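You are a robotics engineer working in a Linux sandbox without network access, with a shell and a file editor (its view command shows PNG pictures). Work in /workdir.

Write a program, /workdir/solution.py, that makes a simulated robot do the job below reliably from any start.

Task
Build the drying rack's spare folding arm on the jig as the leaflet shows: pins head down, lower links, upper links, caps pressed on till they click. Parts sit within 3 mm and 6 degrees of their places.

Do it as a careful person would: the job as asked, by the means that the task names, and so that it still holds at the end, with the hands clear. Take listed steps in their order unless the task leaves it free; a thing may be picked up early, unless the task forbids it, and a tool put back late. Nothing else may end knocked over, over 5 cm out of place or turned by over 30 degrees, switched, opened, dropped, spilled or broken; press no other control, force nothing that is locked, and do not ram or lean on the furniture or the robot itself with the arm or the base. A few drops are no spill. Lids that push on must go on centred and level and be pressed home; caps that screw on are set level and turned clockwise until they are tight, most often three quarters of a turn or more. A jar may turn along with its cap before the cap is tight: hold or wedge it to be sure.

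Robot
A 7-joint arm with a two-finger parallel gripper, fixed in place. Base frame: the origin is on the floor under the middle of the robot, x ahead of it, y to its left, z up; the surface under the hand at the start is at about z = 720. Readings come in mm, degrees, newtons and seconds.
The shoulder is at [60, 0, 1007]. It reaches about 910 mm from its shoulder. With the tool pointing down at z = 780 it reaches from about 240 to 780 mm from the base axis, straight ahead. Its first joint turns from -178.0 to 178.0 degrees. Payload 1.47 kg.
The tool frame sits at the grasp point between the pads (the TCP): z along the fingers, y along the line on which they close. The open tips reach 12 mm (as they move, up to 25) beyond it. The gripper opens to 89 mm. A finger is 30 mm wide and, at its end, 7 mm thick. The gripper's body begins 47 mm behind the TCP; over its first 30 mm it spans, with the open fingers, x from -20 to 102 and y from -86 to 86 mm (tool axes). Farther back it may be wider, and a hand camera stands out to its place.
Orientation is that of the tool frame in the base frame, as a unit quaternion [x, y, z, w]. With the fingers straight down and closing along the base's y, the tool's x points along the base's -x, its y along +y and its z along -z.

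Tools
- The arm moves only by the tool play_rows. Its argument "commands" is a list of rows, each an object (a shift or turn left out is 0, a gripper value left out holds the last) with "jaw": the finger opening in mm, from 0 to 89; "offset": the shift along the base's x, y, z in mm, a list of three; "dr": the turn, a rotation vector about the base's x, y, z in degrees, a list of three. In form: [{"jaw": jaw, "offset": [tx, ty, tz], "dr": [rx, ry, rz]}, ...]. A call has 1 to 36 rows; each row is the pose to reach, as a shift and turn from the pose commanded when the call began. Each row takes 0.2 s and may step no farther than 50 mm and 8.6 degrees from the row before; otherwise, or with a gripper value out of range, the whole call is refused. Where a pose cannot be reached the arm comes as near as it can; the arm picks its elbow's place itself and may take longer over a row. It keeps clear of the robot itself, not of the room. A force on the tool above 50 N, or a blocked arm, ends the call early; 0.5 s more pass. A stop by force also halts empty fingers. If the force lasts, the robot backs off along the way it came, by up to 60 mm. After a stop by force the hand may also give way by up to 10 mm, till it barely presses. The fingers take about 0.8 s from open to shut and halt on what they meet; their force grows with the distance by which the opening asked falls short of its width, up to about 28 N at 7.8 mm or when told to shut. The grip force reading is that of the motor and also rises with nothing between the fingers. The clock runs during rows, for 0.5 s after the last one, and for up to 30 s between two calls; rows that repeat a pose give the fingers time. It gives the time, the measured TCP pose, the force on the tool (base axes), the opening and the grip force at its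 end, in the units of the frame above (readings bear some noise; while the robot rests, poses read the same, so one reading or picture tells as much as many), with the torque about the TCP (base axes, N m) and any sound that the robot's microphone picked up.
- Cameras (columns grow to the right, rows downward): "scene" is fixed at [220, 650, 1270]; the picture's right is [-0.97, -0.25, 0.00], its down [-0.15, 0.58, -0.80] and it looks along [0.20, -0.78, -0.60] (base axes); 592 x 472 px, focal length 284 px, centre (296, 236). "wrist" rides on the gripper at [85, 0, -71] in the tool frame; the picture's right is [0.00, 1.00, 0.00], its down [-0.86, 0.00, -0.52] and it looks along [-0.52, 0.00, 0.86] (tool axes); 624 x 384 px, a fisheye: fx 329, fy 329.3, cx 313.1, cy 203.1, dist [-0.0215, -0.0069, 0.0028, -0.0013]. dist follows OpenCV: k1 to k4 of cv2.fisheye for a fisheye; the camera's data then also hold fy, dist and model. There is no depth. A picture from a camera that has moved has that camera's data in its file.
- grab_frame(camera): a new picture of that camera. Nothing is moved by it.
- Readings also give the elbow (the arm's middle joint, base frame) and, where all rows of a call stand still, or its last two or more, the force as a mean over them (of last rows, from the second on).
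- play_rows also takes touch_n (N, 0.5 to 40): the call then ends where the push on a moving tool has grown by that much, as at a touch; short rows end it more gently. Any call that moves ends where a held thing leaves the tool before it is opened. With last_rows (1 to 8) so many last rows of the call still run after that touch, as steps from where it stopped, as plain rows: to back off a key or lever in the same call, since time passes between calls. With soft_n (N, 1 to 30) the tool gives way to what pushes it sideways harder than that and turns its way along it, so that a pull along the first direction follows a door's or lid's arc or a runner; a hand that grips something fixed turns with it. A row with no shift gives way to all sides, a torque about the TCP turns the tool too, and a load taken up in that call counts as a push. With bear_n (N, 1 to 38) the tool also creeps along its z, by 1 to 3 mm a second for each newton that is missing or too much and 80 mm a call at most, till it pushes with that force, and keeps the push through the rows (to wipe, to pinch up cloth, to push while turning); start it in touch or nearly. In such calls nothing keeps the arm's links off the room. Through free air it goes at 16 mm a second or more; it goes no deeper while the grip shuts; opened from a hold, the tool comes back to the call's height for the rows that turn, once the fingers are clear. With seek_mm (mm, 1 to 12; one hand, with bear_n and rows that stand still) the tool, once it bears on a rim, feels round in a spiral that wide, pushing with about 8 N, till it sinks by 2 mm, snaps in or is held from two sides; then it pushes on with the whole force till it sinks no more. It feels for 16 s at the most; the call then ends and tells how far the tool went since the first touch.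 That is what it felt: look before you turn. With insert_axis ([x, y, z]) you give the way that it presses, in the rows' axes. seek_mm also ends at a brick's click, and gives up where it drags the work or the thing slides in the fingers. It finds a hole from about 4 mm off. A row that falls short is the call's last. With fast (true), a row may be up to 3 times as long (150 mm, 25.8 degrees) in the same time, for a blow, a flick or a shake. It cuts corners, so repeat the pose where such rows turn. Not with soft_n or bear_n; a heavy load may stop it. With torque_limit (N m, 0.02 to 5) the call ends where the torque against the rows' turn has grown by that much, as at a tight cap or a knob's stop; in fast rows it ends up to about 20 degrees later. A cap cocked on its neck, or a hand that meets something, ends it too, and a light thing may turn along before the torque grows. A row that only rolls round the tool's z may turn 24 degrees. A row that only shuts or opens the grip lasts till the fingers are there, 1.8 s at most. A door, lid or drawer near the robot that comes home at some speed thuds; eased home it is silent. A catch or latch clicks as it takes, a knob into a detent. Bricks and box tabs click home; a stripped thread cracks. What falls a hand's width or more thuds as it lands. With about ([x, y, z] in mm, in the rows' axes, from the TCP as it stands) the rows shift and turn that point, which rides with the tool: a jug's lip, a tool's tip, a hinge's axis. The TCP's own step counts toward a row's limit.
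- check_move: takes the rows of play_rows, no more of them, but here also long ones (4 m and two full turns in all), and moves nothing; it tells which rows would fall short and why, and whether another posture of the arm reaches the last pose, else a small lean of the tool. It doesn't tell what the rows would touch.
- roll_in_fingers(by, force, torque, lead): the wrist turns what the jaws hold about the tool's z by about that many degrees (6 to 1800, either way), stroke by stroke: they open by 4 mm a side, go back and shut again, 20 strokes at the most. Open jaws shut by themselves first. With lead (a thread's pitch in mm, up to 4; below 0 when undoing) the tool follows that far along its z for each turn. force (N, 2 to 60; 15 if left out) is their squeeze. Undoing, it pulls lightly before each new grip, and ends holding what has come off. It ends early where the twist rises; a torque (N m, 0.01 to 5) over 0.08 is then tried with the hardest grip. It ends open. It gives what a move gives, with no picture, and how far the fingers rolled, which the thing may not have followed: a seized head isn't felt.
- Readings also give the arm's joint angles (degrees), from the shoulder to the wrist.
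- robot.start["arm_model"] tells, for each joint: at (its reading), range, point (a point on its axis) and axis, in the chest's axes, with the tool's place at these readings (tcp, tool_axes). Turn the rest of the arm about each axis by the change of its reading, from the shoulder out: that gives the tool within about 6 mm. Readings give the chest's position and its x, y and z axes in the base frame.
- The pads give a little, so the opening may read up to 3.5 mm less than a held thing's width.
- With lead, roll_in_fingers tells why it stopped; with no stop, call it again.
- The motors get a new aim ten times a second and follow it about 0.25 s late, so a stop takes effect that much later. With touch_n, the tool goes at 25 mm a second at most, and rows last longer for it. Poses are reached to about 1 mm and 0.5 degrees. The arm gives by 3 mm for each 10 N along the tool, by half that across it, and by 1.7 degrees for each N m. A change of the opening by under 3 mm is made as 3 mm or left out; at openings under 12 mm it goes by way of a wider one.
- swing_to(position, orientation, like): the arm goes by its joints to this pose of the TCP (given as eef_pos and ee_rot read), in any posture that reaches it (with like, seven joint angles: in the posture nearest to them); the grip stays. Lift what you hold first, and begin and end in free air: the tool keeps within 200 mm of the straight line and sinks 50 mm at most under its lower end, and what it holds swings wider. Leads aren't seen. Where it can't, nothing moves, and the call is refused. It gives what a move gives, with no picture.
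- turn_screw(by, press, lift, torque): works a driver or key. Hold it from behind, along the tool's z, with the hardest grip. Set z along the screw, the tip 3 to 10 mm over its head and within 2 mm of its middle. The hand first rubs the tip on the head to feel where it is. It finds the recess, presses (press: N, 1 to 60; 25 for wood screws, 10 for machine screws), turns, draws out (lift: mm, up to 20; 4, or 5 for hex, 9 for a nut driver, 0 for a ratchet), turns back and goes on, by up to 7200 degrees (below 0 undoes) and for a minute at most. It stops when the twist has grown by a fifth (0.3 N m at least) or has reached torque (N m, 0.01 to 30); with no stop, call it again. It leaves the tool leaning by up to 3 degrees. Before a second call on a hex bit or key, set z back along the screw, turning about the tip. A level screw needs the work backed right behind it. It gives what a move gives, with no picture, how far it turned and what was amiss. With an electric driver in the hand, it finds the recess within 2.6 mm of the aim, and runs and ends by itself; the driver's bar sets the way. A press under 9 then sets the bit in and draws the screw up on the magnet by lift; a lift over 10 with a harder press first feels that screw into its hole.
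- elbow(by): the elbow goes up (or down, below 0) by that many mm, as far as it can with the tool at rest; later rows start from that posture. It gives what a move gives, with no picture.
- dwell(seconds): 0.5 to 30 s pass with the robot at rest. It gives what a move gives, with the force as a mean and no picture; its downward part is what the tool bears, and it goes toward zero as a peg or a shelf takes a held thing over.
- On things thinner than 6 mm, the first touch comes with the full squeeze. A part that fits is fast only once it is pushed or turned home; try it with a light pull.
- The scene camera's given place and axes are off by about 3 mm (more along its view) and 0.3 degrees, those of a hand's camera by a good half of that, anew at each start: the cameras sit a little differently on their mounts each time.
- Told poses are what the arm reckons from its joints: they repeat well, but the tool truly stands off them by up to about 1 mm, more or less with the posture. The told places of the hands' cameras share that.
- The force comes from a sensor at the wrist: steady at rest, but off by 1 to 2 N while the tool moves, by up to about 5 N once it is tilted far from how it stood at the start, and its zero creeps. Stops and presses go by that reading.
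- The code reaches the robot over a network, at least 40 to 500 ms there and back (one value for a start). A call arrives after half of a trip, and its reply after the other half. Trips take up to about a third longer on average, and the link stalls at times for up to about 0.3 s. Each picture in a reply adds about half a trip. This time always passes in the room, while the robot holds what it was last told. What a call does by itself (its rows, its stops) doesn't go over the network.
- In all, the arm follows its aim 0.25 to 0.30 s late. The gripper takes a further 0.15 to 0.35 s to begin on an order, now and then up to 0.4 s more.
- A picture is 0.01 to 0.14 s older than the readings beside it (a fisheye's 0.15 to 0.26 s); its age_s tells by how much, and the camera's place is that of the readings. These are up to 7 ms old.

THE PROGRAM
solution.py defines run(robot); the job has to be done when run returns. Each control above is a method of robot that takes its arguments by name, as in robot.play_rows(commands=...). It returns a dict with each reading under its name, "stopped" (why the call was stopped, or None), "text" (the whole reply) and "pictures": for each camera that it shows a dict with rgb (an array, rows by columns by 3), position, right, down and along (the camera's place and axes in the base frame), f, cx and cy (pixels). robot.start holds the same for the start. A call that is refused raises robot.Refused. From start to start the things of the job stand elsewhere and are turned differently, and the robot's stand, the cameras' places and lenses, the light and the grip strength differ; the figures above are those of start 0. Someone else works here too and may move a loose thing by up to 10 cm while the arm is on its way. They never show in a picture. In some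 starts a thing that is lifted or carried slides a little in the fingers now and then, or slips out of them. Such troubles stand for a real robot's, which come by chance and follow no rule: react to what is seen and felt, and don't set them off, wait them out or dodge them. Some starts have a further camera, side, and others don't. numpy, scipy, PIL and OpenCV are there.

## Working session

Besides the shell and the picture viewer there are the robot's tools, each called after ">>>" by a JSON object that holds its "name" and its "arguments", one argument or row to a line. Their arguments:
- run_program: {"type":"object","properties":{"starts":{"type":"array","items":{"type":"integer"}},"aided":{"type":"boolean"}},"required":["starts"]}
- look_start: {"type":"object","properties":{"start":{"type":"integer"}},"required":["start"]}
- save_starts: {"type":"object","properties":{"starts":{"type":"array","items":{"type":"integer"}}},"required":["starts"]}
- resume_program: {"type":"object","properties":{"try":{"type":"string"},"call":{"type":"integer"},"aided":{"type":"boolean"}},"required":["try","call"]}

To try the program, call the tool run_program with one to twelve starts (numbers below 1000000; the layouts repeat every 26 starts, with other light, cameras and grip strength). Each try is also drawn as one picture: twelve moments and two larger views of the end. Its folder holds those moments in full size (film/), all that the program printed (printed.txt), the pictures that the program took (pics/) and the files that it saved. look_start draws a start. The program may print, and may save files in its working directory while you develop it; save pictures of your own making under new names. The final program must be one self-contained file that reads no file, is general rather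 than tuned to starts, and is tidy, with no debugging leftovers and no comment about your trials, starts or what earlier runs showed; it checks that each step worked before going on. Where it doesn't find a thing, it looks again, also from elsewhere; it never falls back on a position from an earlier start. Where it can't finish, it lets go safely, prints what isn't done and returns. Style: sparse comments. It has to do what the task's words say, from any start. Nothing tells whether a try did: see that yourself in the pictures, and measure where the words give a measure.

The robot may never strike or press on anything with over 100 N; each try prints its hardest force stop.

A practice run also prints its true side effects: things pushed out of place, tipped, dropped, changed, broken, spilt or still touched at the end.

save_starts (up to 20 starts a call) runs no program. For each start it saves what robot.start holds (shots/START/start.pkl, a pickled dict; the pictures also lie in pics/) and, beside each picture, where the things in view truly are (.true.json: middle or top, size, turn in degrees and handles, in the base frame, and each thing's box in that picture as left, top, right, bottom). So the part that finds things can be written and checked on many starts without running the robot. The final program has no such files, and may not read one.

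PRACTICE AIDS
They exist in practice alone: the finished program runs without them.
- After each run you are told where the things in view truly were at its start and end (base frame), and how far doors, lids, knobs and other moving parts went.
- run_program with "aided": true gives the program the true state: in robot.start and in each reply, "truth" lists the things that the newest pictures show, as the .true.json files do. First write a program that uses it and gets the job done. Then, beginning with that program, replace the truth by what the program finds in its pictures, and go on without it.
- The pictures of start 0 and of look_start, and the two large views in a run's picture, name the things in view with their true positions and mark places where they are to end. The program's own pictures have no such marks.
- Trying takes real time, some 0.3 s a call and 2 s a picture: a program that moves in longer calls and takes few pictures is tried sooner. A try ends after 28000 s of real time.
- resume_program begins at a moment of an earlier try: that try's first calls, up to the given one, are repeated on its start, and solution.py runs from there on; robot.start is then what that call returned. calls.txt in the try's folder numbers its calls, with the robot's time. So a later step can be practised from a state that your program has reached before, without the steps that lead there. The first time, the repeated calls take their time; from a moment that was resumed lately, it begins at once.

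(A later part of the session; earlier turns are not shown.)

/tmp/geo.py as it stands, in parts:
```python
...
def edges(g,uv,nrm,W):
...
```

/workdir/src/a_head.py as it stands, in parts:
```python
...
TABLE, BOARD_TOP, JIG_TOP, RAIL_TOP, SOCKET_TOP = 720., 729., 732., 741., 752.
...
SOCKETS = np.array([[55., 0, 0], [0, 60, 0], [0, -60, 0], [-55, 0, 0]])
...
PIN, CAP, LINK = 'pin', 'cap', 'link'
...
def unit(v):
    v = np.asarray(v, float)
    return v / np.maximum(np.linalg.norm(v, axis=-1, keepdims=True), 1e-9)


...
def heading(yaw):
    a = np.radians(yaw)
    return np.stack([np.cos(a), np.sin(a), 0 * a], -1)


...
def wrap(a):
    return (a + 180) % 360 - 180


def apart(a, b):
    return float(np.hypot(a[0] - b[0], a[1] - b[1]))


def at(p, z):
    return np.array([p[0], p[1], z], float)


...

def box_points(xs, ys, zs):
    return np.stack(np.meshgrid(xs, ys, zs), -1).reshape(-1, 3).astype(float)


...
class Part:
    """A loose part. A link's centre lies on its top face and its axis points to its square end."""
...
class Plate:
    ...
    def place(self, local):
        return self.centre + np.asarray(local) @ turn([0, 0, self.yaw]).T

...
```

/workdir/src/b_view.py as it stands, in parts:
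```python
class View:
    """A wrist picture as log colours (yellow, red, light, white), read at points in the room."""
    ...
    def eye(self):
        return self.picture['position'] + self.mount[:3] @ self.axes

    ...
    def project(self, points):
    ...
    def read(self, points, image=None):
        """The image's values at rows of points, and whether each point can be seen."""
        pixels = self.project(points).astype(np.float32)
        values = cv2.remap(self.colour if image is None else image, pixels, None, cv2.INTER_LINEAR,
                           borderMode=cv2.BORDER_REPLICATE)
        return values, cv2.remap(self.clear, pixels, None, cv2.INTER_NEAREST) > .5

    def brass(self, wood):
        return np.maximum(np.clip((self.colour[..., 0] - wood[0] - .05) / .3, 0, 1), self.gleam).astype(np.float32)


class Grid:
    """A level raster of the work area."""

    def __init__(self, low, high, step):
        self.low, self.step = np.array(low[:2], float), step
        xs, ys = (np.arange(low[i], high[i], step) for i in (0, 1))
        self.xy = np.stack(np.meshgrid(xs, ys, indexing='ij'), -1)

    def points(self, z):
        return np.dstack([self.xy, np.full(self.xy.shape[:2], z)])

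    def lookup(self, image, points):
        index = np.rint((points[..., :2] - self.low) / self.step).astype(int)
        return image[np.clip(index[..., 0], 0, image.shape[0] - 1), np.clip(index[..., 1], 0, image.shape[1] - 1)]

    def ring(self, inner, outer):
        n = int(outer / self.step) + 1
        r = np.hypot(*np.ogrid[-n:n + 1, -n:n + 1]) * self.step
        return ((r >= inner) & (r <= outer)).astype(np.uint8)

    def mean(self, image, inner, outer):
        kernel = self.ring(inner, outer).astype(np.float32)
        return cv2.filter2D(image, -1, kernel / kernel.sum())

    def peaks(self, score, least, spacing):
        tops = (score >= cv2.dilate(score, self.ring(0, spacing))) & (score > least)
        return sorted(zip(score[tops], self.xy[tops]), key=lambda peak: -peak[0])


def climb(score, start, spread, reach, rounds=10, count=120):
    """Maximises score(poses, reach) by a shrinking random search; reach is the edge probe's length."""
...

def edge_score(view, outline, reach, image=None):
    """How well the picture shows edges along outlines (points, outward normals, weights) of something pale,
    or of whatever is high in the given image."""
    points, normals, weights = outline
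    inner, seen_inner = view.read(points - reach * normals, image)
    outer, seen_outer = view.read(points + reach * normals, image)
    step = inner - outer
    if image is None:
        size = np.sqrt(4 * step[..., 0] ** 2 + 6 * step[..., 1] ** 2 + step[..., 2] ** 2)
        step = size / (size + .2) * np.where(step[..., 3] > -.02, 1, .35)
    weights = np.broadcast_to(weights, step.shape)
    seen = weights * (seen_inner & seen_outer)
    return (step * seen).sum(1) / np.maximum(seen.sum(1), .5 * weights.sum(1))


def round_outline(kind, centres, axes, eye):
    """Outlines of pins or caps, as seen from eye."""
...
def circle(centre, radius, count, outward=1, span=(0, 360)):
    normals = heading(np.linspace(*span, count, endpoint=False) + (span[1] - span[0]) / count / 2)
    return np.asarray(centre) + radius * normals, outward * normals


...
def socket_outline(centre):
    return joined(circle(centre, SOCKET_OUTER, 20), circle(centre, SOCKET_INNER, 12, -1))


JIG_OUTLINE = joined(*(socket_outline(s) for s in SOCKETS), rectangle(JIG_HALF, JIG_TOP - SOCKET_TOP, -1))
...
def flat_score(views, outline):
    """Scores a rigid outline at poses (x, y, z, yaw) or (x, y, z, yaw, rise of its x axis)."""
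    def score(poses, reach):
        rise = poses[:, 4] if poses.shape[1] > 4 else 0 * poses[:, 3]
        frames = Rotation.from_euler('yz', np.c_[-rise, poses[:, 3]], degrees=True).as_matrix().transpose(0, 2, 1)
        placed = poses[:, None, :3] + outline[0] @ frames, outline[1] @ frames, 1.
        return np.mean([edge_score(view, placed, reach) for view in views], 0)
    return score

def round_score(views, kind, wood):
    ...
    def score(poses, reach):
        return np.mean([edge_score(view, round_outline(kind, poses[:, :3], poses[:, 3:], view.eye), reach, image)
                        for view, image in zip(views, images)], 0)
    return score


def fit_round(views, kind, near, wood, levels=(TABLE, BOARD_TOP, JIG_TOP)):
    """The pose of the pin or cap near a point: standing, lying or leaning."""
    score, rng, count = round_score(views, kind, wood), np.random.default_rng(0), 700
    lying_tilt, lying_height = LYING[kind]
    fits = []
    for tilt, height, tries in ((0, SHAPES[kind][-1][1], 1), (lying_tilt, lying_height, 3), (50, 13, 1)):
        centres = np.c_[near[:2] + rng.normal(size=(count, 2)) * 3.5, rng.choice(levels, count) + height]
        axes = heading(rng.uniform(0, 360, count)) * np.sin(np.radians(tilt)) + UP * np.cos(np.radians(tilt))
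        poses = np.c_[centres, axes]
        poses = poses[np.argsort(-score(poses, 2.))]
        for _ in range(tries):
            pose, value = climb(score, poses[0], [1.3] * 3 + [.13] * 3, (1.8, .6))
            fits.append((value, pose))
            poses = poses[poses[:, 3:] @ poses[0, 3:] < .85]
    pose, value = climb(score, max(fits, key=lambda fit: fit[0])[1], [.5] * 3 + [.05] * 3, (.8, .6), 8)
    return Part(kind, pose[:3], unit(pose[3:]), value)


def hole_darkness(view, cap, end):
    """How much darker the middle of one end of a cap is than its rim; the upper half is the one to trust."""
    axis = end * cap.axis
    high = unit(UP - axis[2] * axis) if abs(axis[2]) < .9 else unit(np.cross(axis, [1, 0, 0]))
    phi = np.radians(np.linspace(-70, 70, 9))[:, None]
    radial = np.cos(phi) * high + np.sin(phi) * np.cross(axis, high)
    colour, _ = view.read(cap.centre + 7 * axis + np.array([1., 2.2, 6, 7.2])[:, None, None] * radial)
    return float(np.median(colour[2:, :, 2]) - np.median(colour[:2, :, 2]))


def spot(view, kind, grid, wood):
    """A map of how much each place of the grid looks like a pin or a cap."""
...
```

View /workdir/v/m.png

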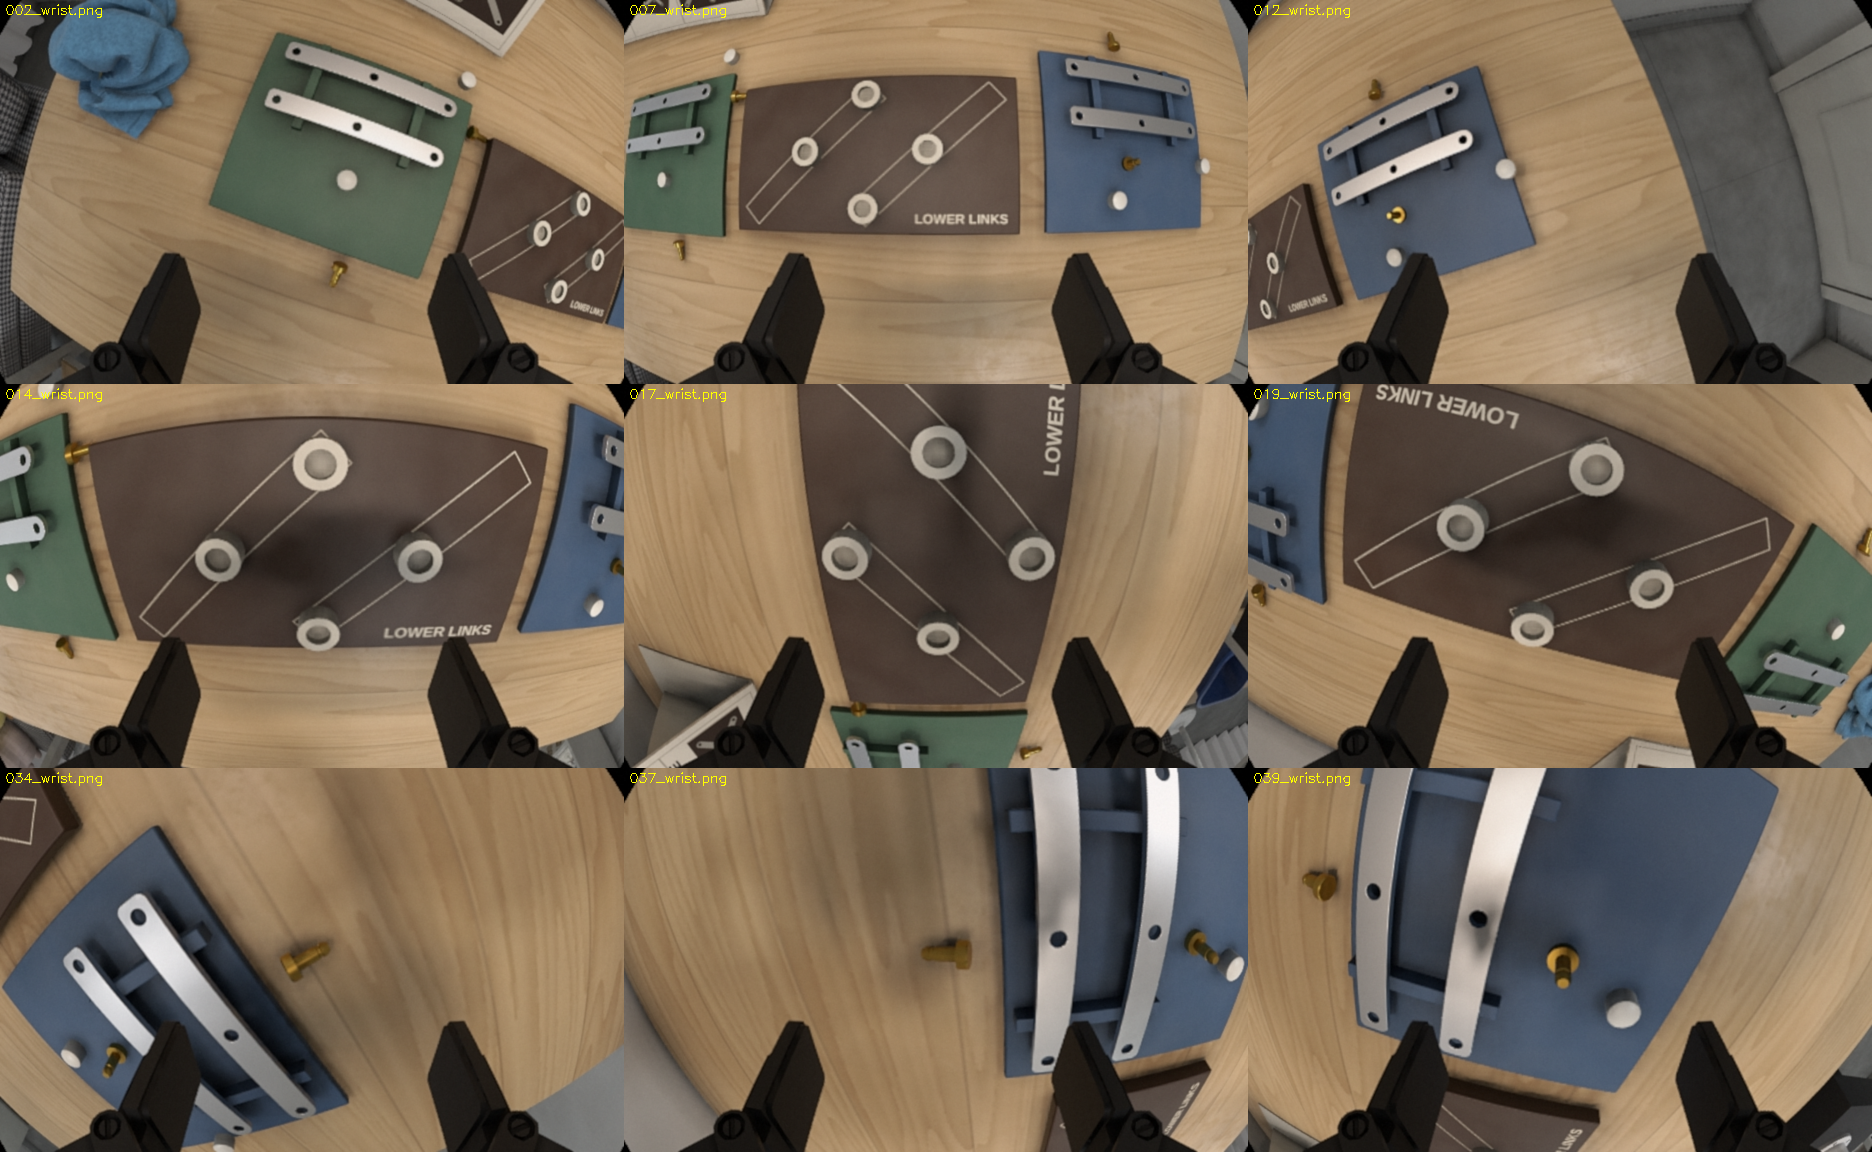

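```bash
cd /workdir && cat > src/c_find.py <<'E'


def wood_colour(views):
    grid = Grid((300, -500), (700, 500), 4.)
    colours = np.concatenate([colour[seen] for colour, seen in (view.read(grid.points(TABLE)) for view in views)])
    return np.median(colours[colours[:, 0] > np.median(colours[:, 0])], 0).astype(np.float32)


def find_jig(views):
    """The jig, by its four pale rings, with its centre at the height of their tops."""
    grid, best = Grid((330, -330), (790, 330), 2.), (.25, None, None)
    for view in views:
        colour, seen = view.read(grid.points(SOCKET_TOP))
        light = np.ascontiguousarray(colour[..., 3])
        rings = np.minimum(grid.mean(light, 9, 13) - grid.mean(light, 19, 24), .7) * seen
        rings = cv2.dilate(rings, grid.ring(0, 3))
        for yaw in range(-45, 46, 3):
            shifts = np.rint(Plate(np.zeros(3), yaw).place(SOCKETS)[:, :2] / grid.step).astype(int)
            each = [np.roll(rings, -shift, (0, 1)) for shift in shifts]
            score = (np.min(each, 0) + np.mean(each, 0)) / 2
            if score.max() > best[0]:
                best = score.max(), grid.xy[np.unravel_index(score.argmax(), score.shape)], yaw
    if best[1] is None:
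        return None
    pose, value = climb(flat_score(views, JIG_OUTLINE), [*best[1], SOCKET_TOP, best[2]], [3, 3, 0, 3], (3, 1.2), 12)
    return Plate(pose[:3], pose[3]) if value > .3 else None


def calibrate(views, jig):
    """Corrects the camera's mount, which all views share, from where they show the sockets; returns the jig."""
    sights, mount = [], views[0].mount
    for view in views:
        for local, socket in zip(SOCKETS, jig.place(SOCKETS)):
            reach = np.linalg.norm(socket - view.eye) / 250
            if reach < 1.5 and view.read(circle(socket, 19, 12)[0][None])[1].all():
                pose, value = climb(flat_score([view], socket_outline(np.zeros(3))), [*socket, 0], [1.5, 1.5, 0, 0],
                                    (2.5, reach), 9, 60)
                if value > .3:
                    sights.append((view, local, view.project(pose[:3])))

    def misses(x):
        mount[:] = x[4:]
        plate = Plate(x[:3], x[3])
        pixels = [view.project(plate.place(local)) - pixel for view, local, pixel in sights]
        return np.r_[np.ravel(pixels) / .3, (x[2] - SOCKET_TOP) / .5, x[4:7] / 2, x[7:] / .25]

    def slopes(x):
        return np.transpose([(misses(x + step) - misses(x - step)) / .1 for step in .05 * np.eye(len(x))])
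    x = least_squares(misses, np.r_[jig.centre, jig.yaw, mount], slopes, loss='soft_l1').x
    calibrate.rms = np.sqrt(np.mean(misses(x)[:-7] ** 2)) * .3, len(sights)
    return Plate(x[:3], x[3])
E
cat > /tmp/lib.py <<'E'
import pickle,glob,sys,time
exec(''.join(open('/workdir/src/'+n).read() for n in ('a_head.py','b_view.py','c_find.py')))
np.set_printoptions(precision=2,suppress=True,linewidth=200)
def load(f,cal=True):
    d=pickle.load(open(f,'rb')); mount=np.zeros(6)
    for x in d: x['v']=View(x['pic'],x['p'],x['R'],89,mount)
    sv=[x['v'] for x in d[:5]]; jv=[x['v'] for x in d if x['tag']=='jig']
    wood=wood_colour(sv); jig=find_jig(sv)
    if cal: 
        jig=calibrate(sv+jv,jig); jig=calibrate(sv+jv,jig)
    return d,wood,mount,jig
FILES=sorted(glob.glob('/workdir/runs/00[67]*/data.pkl'))
def things(d):
    s={}
    for x in d:
        for t in x['truth']: s[t['name'],tuple(t['centre'])]=t
    return list(s.values())
E
cat > /tmp/t2.py <<'E'
exec(open('/tmp/lib.py').read())
for f in FILES:
    t0=time.time(); d,wood,mount,jig=load(f)
    j=[t for t in things(d) if t['name']=='link jig'][0]
    print(f[14:25],jig.centre-at(j['centre'],752),'%.2f'%jig.yaw,j['yaw'],mount,'%.2f %d'%calibrate.rms,'%.1f'%(time.time()-t0))
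E
python3 /tmp/t2.py
```

```text
006_start15 [ 0.74 -0.82  1.07] -0.10 -90.0 [-1.42 -0.48 -2.   -0.22  0.13  0.12] 0.33 27 1.3
006_start18 [-0.38  0.08  0.54] -0.06 -90.0 [-0.87 -0.66  0.87 -0.23  0.24  0.02] 0.15 28 1.3
007_start28 [-0.13  0.31  0.73] -0.01 -90.0 [ 0.25 -2.07  0.14 -0.19 -0.26 -0.37] 0.42 23 1.0
007_start32 [ 0.05 -0.14  0.17] -0.03 -90.0 [-0.57 -0.78 -1.34 -0.08 -0.12 -0.01] 0.22 25 1.0
007_start34 [-0.05 -0.24 -0.07] -0.00 -90.0 [-0.38 -1.44 -1.07 -0.01 -0.04 -0.07] 0.20 24 1.0
007_start36 [-0.24 -1.27 -0.2 ] -0.05 -90.0 [-1.52  0.79  0.56 -0.08  0.04  0.03] 0.26 24 1.0
007_start39 [ 0.64 -0.33  0.48] -0.11 -90.0 [-0.25  0.4   0.46 -0.22 -0.04  0.15] 0.29 23 1.0
007_start42 [ 0.07 -0.28  0.25] -0.11 -90.0 [-0.17 -0.79  0.73 -0.08 -0.3   0.01] 0.37 25 1.1
007_start45 [ 0.04 -0.03  0.14] 0.02 -90.0 [-1.4   0.58  2.03 -0.11  0.07  0.17] 0.22 25 1.0
007_start46 [ 0.34 -0.14  0.12] -0.08 -90.0 [-0.57 -0.58 -0.33 -0.09  0.11 -0.14] 0.52 24 1.0
007_start47 [-0.53 -0.62 -0.24] -0.03 -90.0 [-2.24  0.87  3.7  -0.04 -0.35  0.09] 0.90 25 1.1
007_start51 [ 0.09  0.15 -0.03] 0.12 -90.0 [ 1.96  0.18 -0.68 -0.05  0.15  0.14] 0.40 24 1.0
```

```bash
cd /workdir && python3 - <<'E'
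s=open('src/b_view.py').read()
a=s.index('def fit_round'); b=s.index('def hole_darkness')
s=s[:a]+'''def fit_round(views, kind, near, wood, levels=(TABLE, BOARD_TOP, JIG_TOP)):
    """The pose of the pin or cap near a point; it stands or lies unless it clearly leans."""
    score, rng = round_score(views, kind, wood), np.random.default_rng(0)
    standing, lying = (0, SHAPES[kind][-1][1]), LYING[kind]
    fits = []
    for (tilt, height), count, tries in ((standing, 500, 1), (lying, 2500, 3), ((50, 13), 1500, 2)):
        def posed(x):
            return np.c_[x[:, :3], heading(x[:, 3]) * np.sin(np.radians(tilt)) + UP * np.cos(np.radians(tilt))]
        x = np.c_[near[:2] + rng.normal(size=(count, 2)) * 5, rng.choice(levels, count) + height, rng.uniform(0, 360, count)]
        x = x[np.argsort(-score(posed(x), 2.5))]
        for _ in range(tries):
            best, value = climb(lambda y, reach: score(posed(y), reach), x[0], [2, 2, 2, 12], (2.2, .7), 10, 80)
            pose = posed(best[None])[0]
            fits.append((value, pose))
            if tilt:
                pose, value = climb(score, pose, [1.] * 3 + [.13] * 3, (1.4, .7))
                fits.append((value * .92, pose))
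                x = x[abs(wrap(x[:, 3] - x[0, 3])) > 35]
    value, pose = max(fits, key=lambda fit: fit[0])
    return Part(kind, pose[:3], unit(pose[3:]), value)


'''+s[b:]
open('src/b_view.py','w').write(s)
E
cat > /tmp/t1.py <<'E'
exec(open('/tmp/lib.py').read())
from multiprocessing import Pool
def work(f):
    out=[];errs=[]
    d,wood,mount,jig=load(f)
    cl=[x for x in d if isinstance(x['tag'],dict) and x['tag']['name']!='flat link']
    for i,(a,b) in enumerate(zip(cl[::2],cl[1::2])):
        t=a['tag'];kind=PIN if t['name']=='pivot pin' else CAP; c=np.array(t['centre'])
        g=Grid(c-45,c+45,1.); pk=[g.peaks(spot(x['v'],kind,g,wood),-.2,12) for x in(a,b)]
        pk=[min(p[:3],key=lambda q:apart(q[1],c)) if p else (0,c[:2]) for p in pk]
        t0=time.time(); p=fit_round([a['v'],b['v']],kind,(pk[0][1]+pk[1][1])/2,wood)
        tl=p.tilt if kind==PIN else min(p.tilt,180-p.tilt); tt=t['tilt'] if kind==PIN else min(t['tilt'],180-t['tilt'])
        bad=np.linalg.norm(p.centre-c)>2.5 or abs(tl-tt)>5 or min(pk[0][0],pk[1][0])<.15 or p.score<.4
        errs.append((kind,tt>20,*(p.centre-c),p.score))
        if bad or (len(sys.argv)>1 and t['tilt']): out.append(' '.join(map(str,(f[14:25],i,'!!' if bad else '  ',kind,t['tilt'],'spots %.2f %.0f %.2f %.0f'%(pk[0][0],apart(pk[0][1],c),pk[1][0],apart(pk[1][1],c)),p.centre-c,'tilt %.0f s %.2f t %.1f'%(tl,p.score,time.time()-t0)))))
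    return out,errs
if __name__=='__main__':
    cv2.setNumThreads(1)
    R=Pool(2).map(work,FILES)
    for o,e in R:
        for l in o: print(l)
    E=[x for o,e in R for x in e]
    for k in (PIN,CAP):
        for ly in (False,True):
            a=np.array([x[2:] for x in E if x[:2]==(k,ly)]); print(k,ly,len(a),'med',np.median(a,0),'mad',np.median(abs(a-np.median(a,0)),0),'min score',a[:,3].min())
E
export OMP_NUM_THREADS=1; time python3 /tmp/t1.py
```

```text
006_start15 0 !! pin 0 spots 0.46 2 0.56 3 [ 0.55 -6.96  0.82] tilt 38 s 0.53 t 0.4
006_start18 0 !! pin 0 spots 0.58 1 0.56 3 [ 1.97 -5.18  0.16] tilt 36 s 0.53 t 0.4
006_start18 3 !! pin 56 spots 0.60 7 0.50 5 [-0.17  0.04  0.17] tilt 50 s 0.74 t 0.4
006_start18 4 !! pin 0 spots 0.60 9 0.00 39 [-0.78  2.24 -4.41] tilt 0 s 0.47 t 0.4
007_start28 1 !! pin 0 spots 0.58 2 0.45 2 [  0.3    8.97 -10.19] tilt 103 s 0.44 t 0.4
007_start36 0 !! cap 0 spots 0.55 4 0.52 5 [-1.26 -0.02 -3.28] tilt 0 s 0.68 t 0.3
007_start36 2 !! pin 0 spots 0.59 4 0.54 1 [ 2.24 -6.3  -0.76] tilt 33 s 0.46 t 0.4
007_start39 2 !! pin 0 spots 0.44 2 0.58 2 [ 2.18 -6.39  0.37] tilt 37 s 0.52 t 0.4
007_start39 7 !! cap 180 spots 0.58 2 0.36 1 [0.23 1.81 4.35] tilt 0 s 0.68 t 0.3
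007_start42 1 !! cap 0 spots 0.57 8 0.81 2 [0.95 0.53 2.81] tilt 0 s 0.62 t 0.3
007_start45 3 !! pin 0 spots 0.48 2 0.60 2 [ 2.47 -5.16 -0.4 ] tilt 35 s 0.51 t 0.4
007_start47 2 !! pin 0 spots 0.58 3 0.51 1 [ 1.69 -5.91 -0.05] tilt 38 s 0.50 t 0.4
007_start47 3 !! pin 0 spots 0.51 2 0.59 2 [ 1.66 -5.09 -1.14] tilt 37 s 0.52 t 0.4
007_start51 2 !! pin 0 spots 0.58 2 0.47 1 [ 2.28 -5.93  0.95] tilt 37 s 0.50 t 0.4
pin False 35 med [ 0.28 -0.13  0.46  0.73] mad [0.39 0.37 0.5  0.11] min score 0.421268405403441
pin True 13 med [ 0.23 -0.69  0.06  0.79] mad [0.28 0.7  0.58 0.05] min score 0.6382842299630912
cap False 42 med [ 0.01 -0.15 -0.76  0.63] mad [0.27 0.4  0.46 0.05] min score 0.4688029990731245
cap True 6 med [-0.44  0.57  0.58  0.55] mad [0.79 0.05 0.36 0.04] min score 0.4074418135045742
real	0m24.292s
user	0m45.471s
sys	0m1.619s
```

```bash
cd /workdir && cat > /tmp/t3.py <<'E'
exec(open('/tmp/lib.py').read())
def crop(v,c,img,S=70,k=4):
    u=v.project(c); o=np.rint(u).astype(int)-S//2
    im=np.pad(img,((S,S),(S,S),(0,0)))[o[1]+S:o[1]+2*S,o[0]+S:o[0]+2*S]
    return cv2.resize(im,None,fx=k,fy=k,interpolation=cv2.INTER_CUBIC),lambda P:(v.project(P)-o+.5)*k-.5
def draw(im,pr,v,p,col):
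    pts,n,w=round_outline(p.kind,p.centre[None],p.axis[None],v.eye)
    for q,ww in zip(pr(pts[0]),w[0]):
        if ww>0: cv2.circle(im,tuple(int(round(a)) for a in q),1,col,-1)
if __name__=='__main__':
  rows=[]
  for arg in sys.argv[1:]:
    s,i=arg.split(':'); i=int(i)
    f=[f for f in FILES if f'start{s}/' in f][0]; d,wood,mount,jig=load(f)
    cl=[x for x in d if isinstance(x['tag'],dict) and x['tag']['name']!='flat link']
    a,b=cl[2*i],cl[2*i+1]; t=a['tag'];kind=PIN if t['name']=='pivot pin' else CAP; c=np.array(t['centre'])
    p=fit_round([a['v'],b['v']],kind,c,wood); row=[]
    for x in (a,b):
        v=x['v']; im,pr=crop(v,c,x['pic']['rgb']); row.append(im.copy()); draw(im,pr,v,p,(255,0,0)); 
        if t['tilt'] in(0,180): draw(im,pr,v,Part(kind,c,UP),(0,255,0))
        row.append(im)
        row.append(crop(v,c,np.dstack([(v.brass(wood)*255).astype(np.uint8)]*3))[0])
    rows.append(np.hstack(row))
  cv2.imwrite('/workdir/v/m.png',np.vstack(rows)[...,::-1])
E
python3 /tmp/t3.py 15:0 28:1 36:2 47:3 36:0
```

```text
(no output)
```

View /workdir/v/m.png

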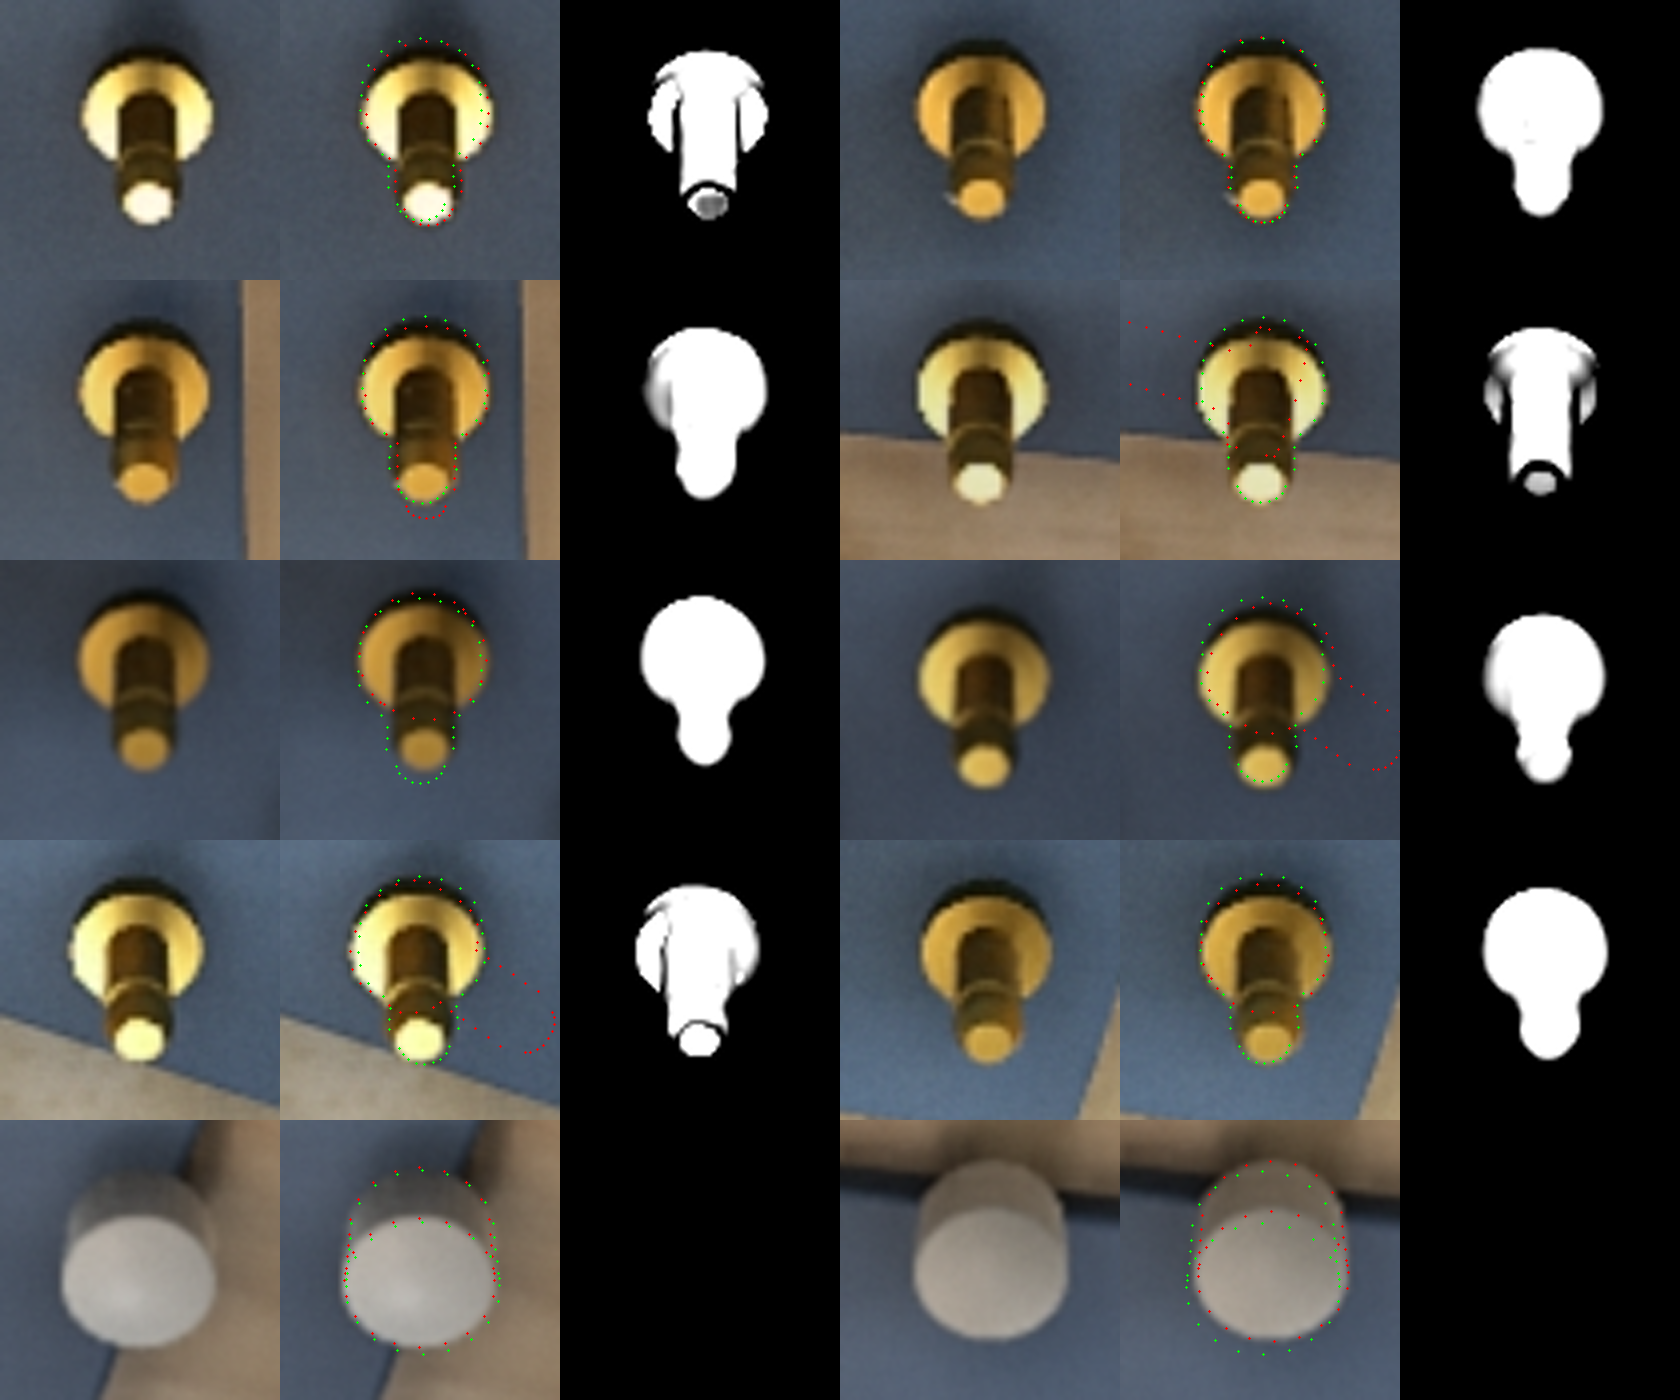

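```bash
cd /workdir && python3 - <<'E'
s=open('src/b_view.py').read()
a=s.index('    def brass'); b=s.index('class Grid')
s=s[:a]+'''    def brass(self, wood):
        """How much each pixel is brass, its rim being judged against what lies behind it."""
        yellow = np.maximum(self.colour[..., 0] - wood[0], self.gleam - 1 + .4 * self.gleam)
        behind = cv2.erode(np.minimum(yellow, 0), disc(2))
        core = cv2.dilate((yellow > .2).astype(np.float32), disc(2))
        share = np.clip((yellow - behind - .05) / (.3 - behind), 0, 1) * core
        return cv2.morphologyEx(share.astype(np.float32), cv2.MORPH_CLOSE, disc(2))


'''+s[b:]
s=s.replace('''def edge_score(view, outline, reach, image=None):
    """How well the picture shows edges along outlines (points, outward normals, weights) of something pale,
    or of whatever is high in the given image."""
    points, normals, weights = outline
''','''def edges(view, points, normals, reach, image=None):
    """How well the picture shows an edge at these points with their outward normals, and which can be seen.
    Inside lies something pale, or whatever is high in the given image."""
''')
s=s.replace('''    weights = np.broadcast_to(weights, step.shape)
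    seen = weights * (seen_inner & seen_outer)
    return (step * seen).sum(1) / np.maximum(seen.sum(1), .5 * weights.sum(1))
''','''    return step, seen_inner & seen_outer
''')
s=s.replace('''        placed = poses[:, None, :3] + outline[0] @ frames, outline[1] @ frames, 1.
        return np.mean([edge_score(view, placed, reach) for view in views], 0)
''','''        points, normals = poses[:, None, :3] + outline[0] @ frames, outline[1] @ frames
        step, seen = np.concatenate([edges(view, points, normals, reach) for view in views], 2)
        return (step * seen).sum(1) / np.maximum(seen.sum(1), .3 * seen.shape[1])
''')
s=s.replace('''        return np.mean([edge_score(view, round_outline(kind, poses[:, :3], poses[:, 3:], view.eye), reach, image)
                        for view, image in zip(views, images)], 0)
''','''        total = 0
        for view, image in zip(views, images):
            points, normals, lengths = round_outline(kind, poses[:, :3], poses[:, 3:], view.eye)
            step, seen = edges(view, points, normals, reach, image)
            total = total + ((step - .2) * seen * lengths).sum(1)
        return total / len(views) / (60 if kind == PIN else 70)
''')
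open('src/b_view.py','w').write(s)
s=open('src/a_head.py').read()
s=s.replace('''def box_points''','''def disc(radius):
    return cv2.getStructuringElement(cv2.MORPH_ELLIPSE, (2 * radius + 1,) * 2)


def box_points''')
open('src/a_head.py','w').write(s)
E
export OMP_NUM_THREADS=1; time python3 /tmp/t1.py 1; python3 /tmp/t3.py 15:0 28:1 36:2 47:3 36:1
```

```text
006_start15 4    pin 102 spots 0.58 5 0.59 14 [ 1.5  -0.68  1.04] tilt 103 s 0.70 t 0.4
006_start15 5    cap 86 spots 0.80 2 0.73 2 [1.66 0.59 1.58] tilt 90 s 0.46 t 0.3
006_start18 3    pin 56 spots 0.60 7 0.50 5 [-0.08  0.26  0.39] tilt 54 s 0.56 t 0.4
006_start18 4 !! pin 0 spots 0.60 9 0.00 39 [-0.72  2.1  -4.16] tilt 0 s 0.25 t 0.4
006_start18 5    cap 180 spots 0.42 1 0.46 1 [ 0.3  -0.59  1.38] tilt 0 s 0.53 t 0.3
007_start28 1 !! pin 0 spots 0.58 2 0.45 2 [-0.42  0.41  0.56] tilt 0 s 0.32 t 0.4
007_start28 2    pin 103 spots 0.56 9 0.51 6 [1.31 0.36 2.06] tilt 103 s 0.77 t 0.4
007_start28 6    cap 180 spots 0.48 1 0.30 0 [ 0.4  -0.66  0.87] tilt 0 s 0.53 t 0.3
007_start32 0    pin 102 spots 0.55 7 0.55 5 [-0.84 -1.09  0.8 ] tilt 103 s 0.63 t 0.4
007_start32 1 !! cap 0 spots 0.44 2 0.27 2 [-0.66  0.81 -0.63] tilt 0 s 0.33 t 0.3
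007_start32 3 !! pin 0 spots 0.55 3 0.58 6 [ 0.34 -0.28  1.94] tilt 0 s 0.40 t 0.4
007_start34 0    pin 102 spots 0.56 7 0.55 4 [ 0.28 -1.01  0.18] tilt 103 s 0.72 t 0.4
007_start34 4    pin 103 spots 0.60 15 0.49 9 [-0.02 -0.63 -0.86] tilt 103 s 0.82 t 0.4
007_start36 0 !! cap 0 spots 0.55 4 0.52 5 [-1.25 -0.02 -3.22] tilt 0 s 0.59 t 0.3
007_start36 1    pin 103 spots 0.54 7 0.55 9 [ 0.19 -1.07 -0.57] tilt 101 s 0.68 t 0.4
007_start36 2 !! pin 0 spots 0.59 4 0.54 1 [-0.46 -0.87  0.09] tilt 0 s 0.36 t 0.4
007_start36 4    pin 103 spots 0.57 5 0.57 12 [ 0.02 -1.22  0.88] tilt 103 s 0.56 t 0.4
007_start36 6    pin 103 spots 0.59 15 0.49 8 [ 0.2  -1.4  -0.67] tilt 103 s 0.69 t 0.4
007_start39 6    pin 103 spots 0.59 15 0.50 9 [ 0.59 -0.11 -0.36] tilt 103 s 0.72 t 0.5
007_start39 7 !! cap 180 spots 0.58 2 0.36 1 [0.23 1.8  4.37] tilt 0 s 0.60 t 0.4
007_start42 1 !! cap 0 spots 0.57 8 0.81 2 [0.96 0.74 2.4 ] tilt 0 s 0.52 t 0.3
007_start42 4 !! cap 88 spots 0.66 2 0.45 2 [-0.58  0.44  0.42] tilt 90 s 0.37 t 0.3
007_start45 1 !! cap 0 spots 0.30 3 0.36 2 [-0.09  0.63 -1.  ] tilt 0 s 0.39 t 0.3
007_start45 6    cap 86 spots 0.39 1 0.58 3 [-0.42  0.8   1.09] tilt 90 s 0.41 t 0.3
007_start46 1 !! cap 90 spots 0.24 2 0.28 2 [ 0.9   0.78 -0.03] tilt 90 s 0.22 t 0.3
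007_start46 2 !! cap 0 spots 0.35 3 0.27 4 [ 0.41 -0.18 -0.88] tilt 0 s 0.34 t 0.3
007_start47 4    pin 103 spots 0.57 6 0.58 12 [ 0.31 -1.66  0.09] tilt 103 s 0.55 t 0.4
007_start47 5    cap 86 spots 0.52 3 0.69 3 [-1.69  0.56 -0.17] tilt 90 s 0.41 t 0.3
007_start47 7    pin 103 spots 0.59 13 0.56 4 [ 0.7   1.33 -0.02] tilt 103 s 0.52 t 0.4
007_start51 0 !! cap 86 spots 0.22 4 0.42 3 [-0.94  1.14  1.24] tilt 90 s 0.32 t 0.3
007_start51 1 !! cap 0 spots 0.36 4 0.37 3 [-0.22  0.47 -1.42] tilt 0 s 0.40 t 0.3
007_start51 3    pin 103 spots 0.55 13 0.58 12 [-0.5   0.17 -0.15] tilt 103 s 0.78 t 0.4
pin False 35 med [0.11 0.04 0.82 0.51] mad [0.27 0.29 0.5  0.07] min score 0.24568889194823737
pin True 13 med [ 0.2  -0.68  0.09  0.69] mad [0.28 0.56 0.66 0.08] min score 0.5199495075251522
cap False 42 med [ 0.02 -0.14 -0.68  0.54] mad [0.28 0.41 0.51 0.06] min score 0.3331506376727699
cap True 6 med [-0.5   0.68  0.75  0.39] mad [0.81 0.12 0.63 0.04] min score 0.21771394566072932
real	0m25.823s
user	0m48.629s
sys	0m1.740s
```

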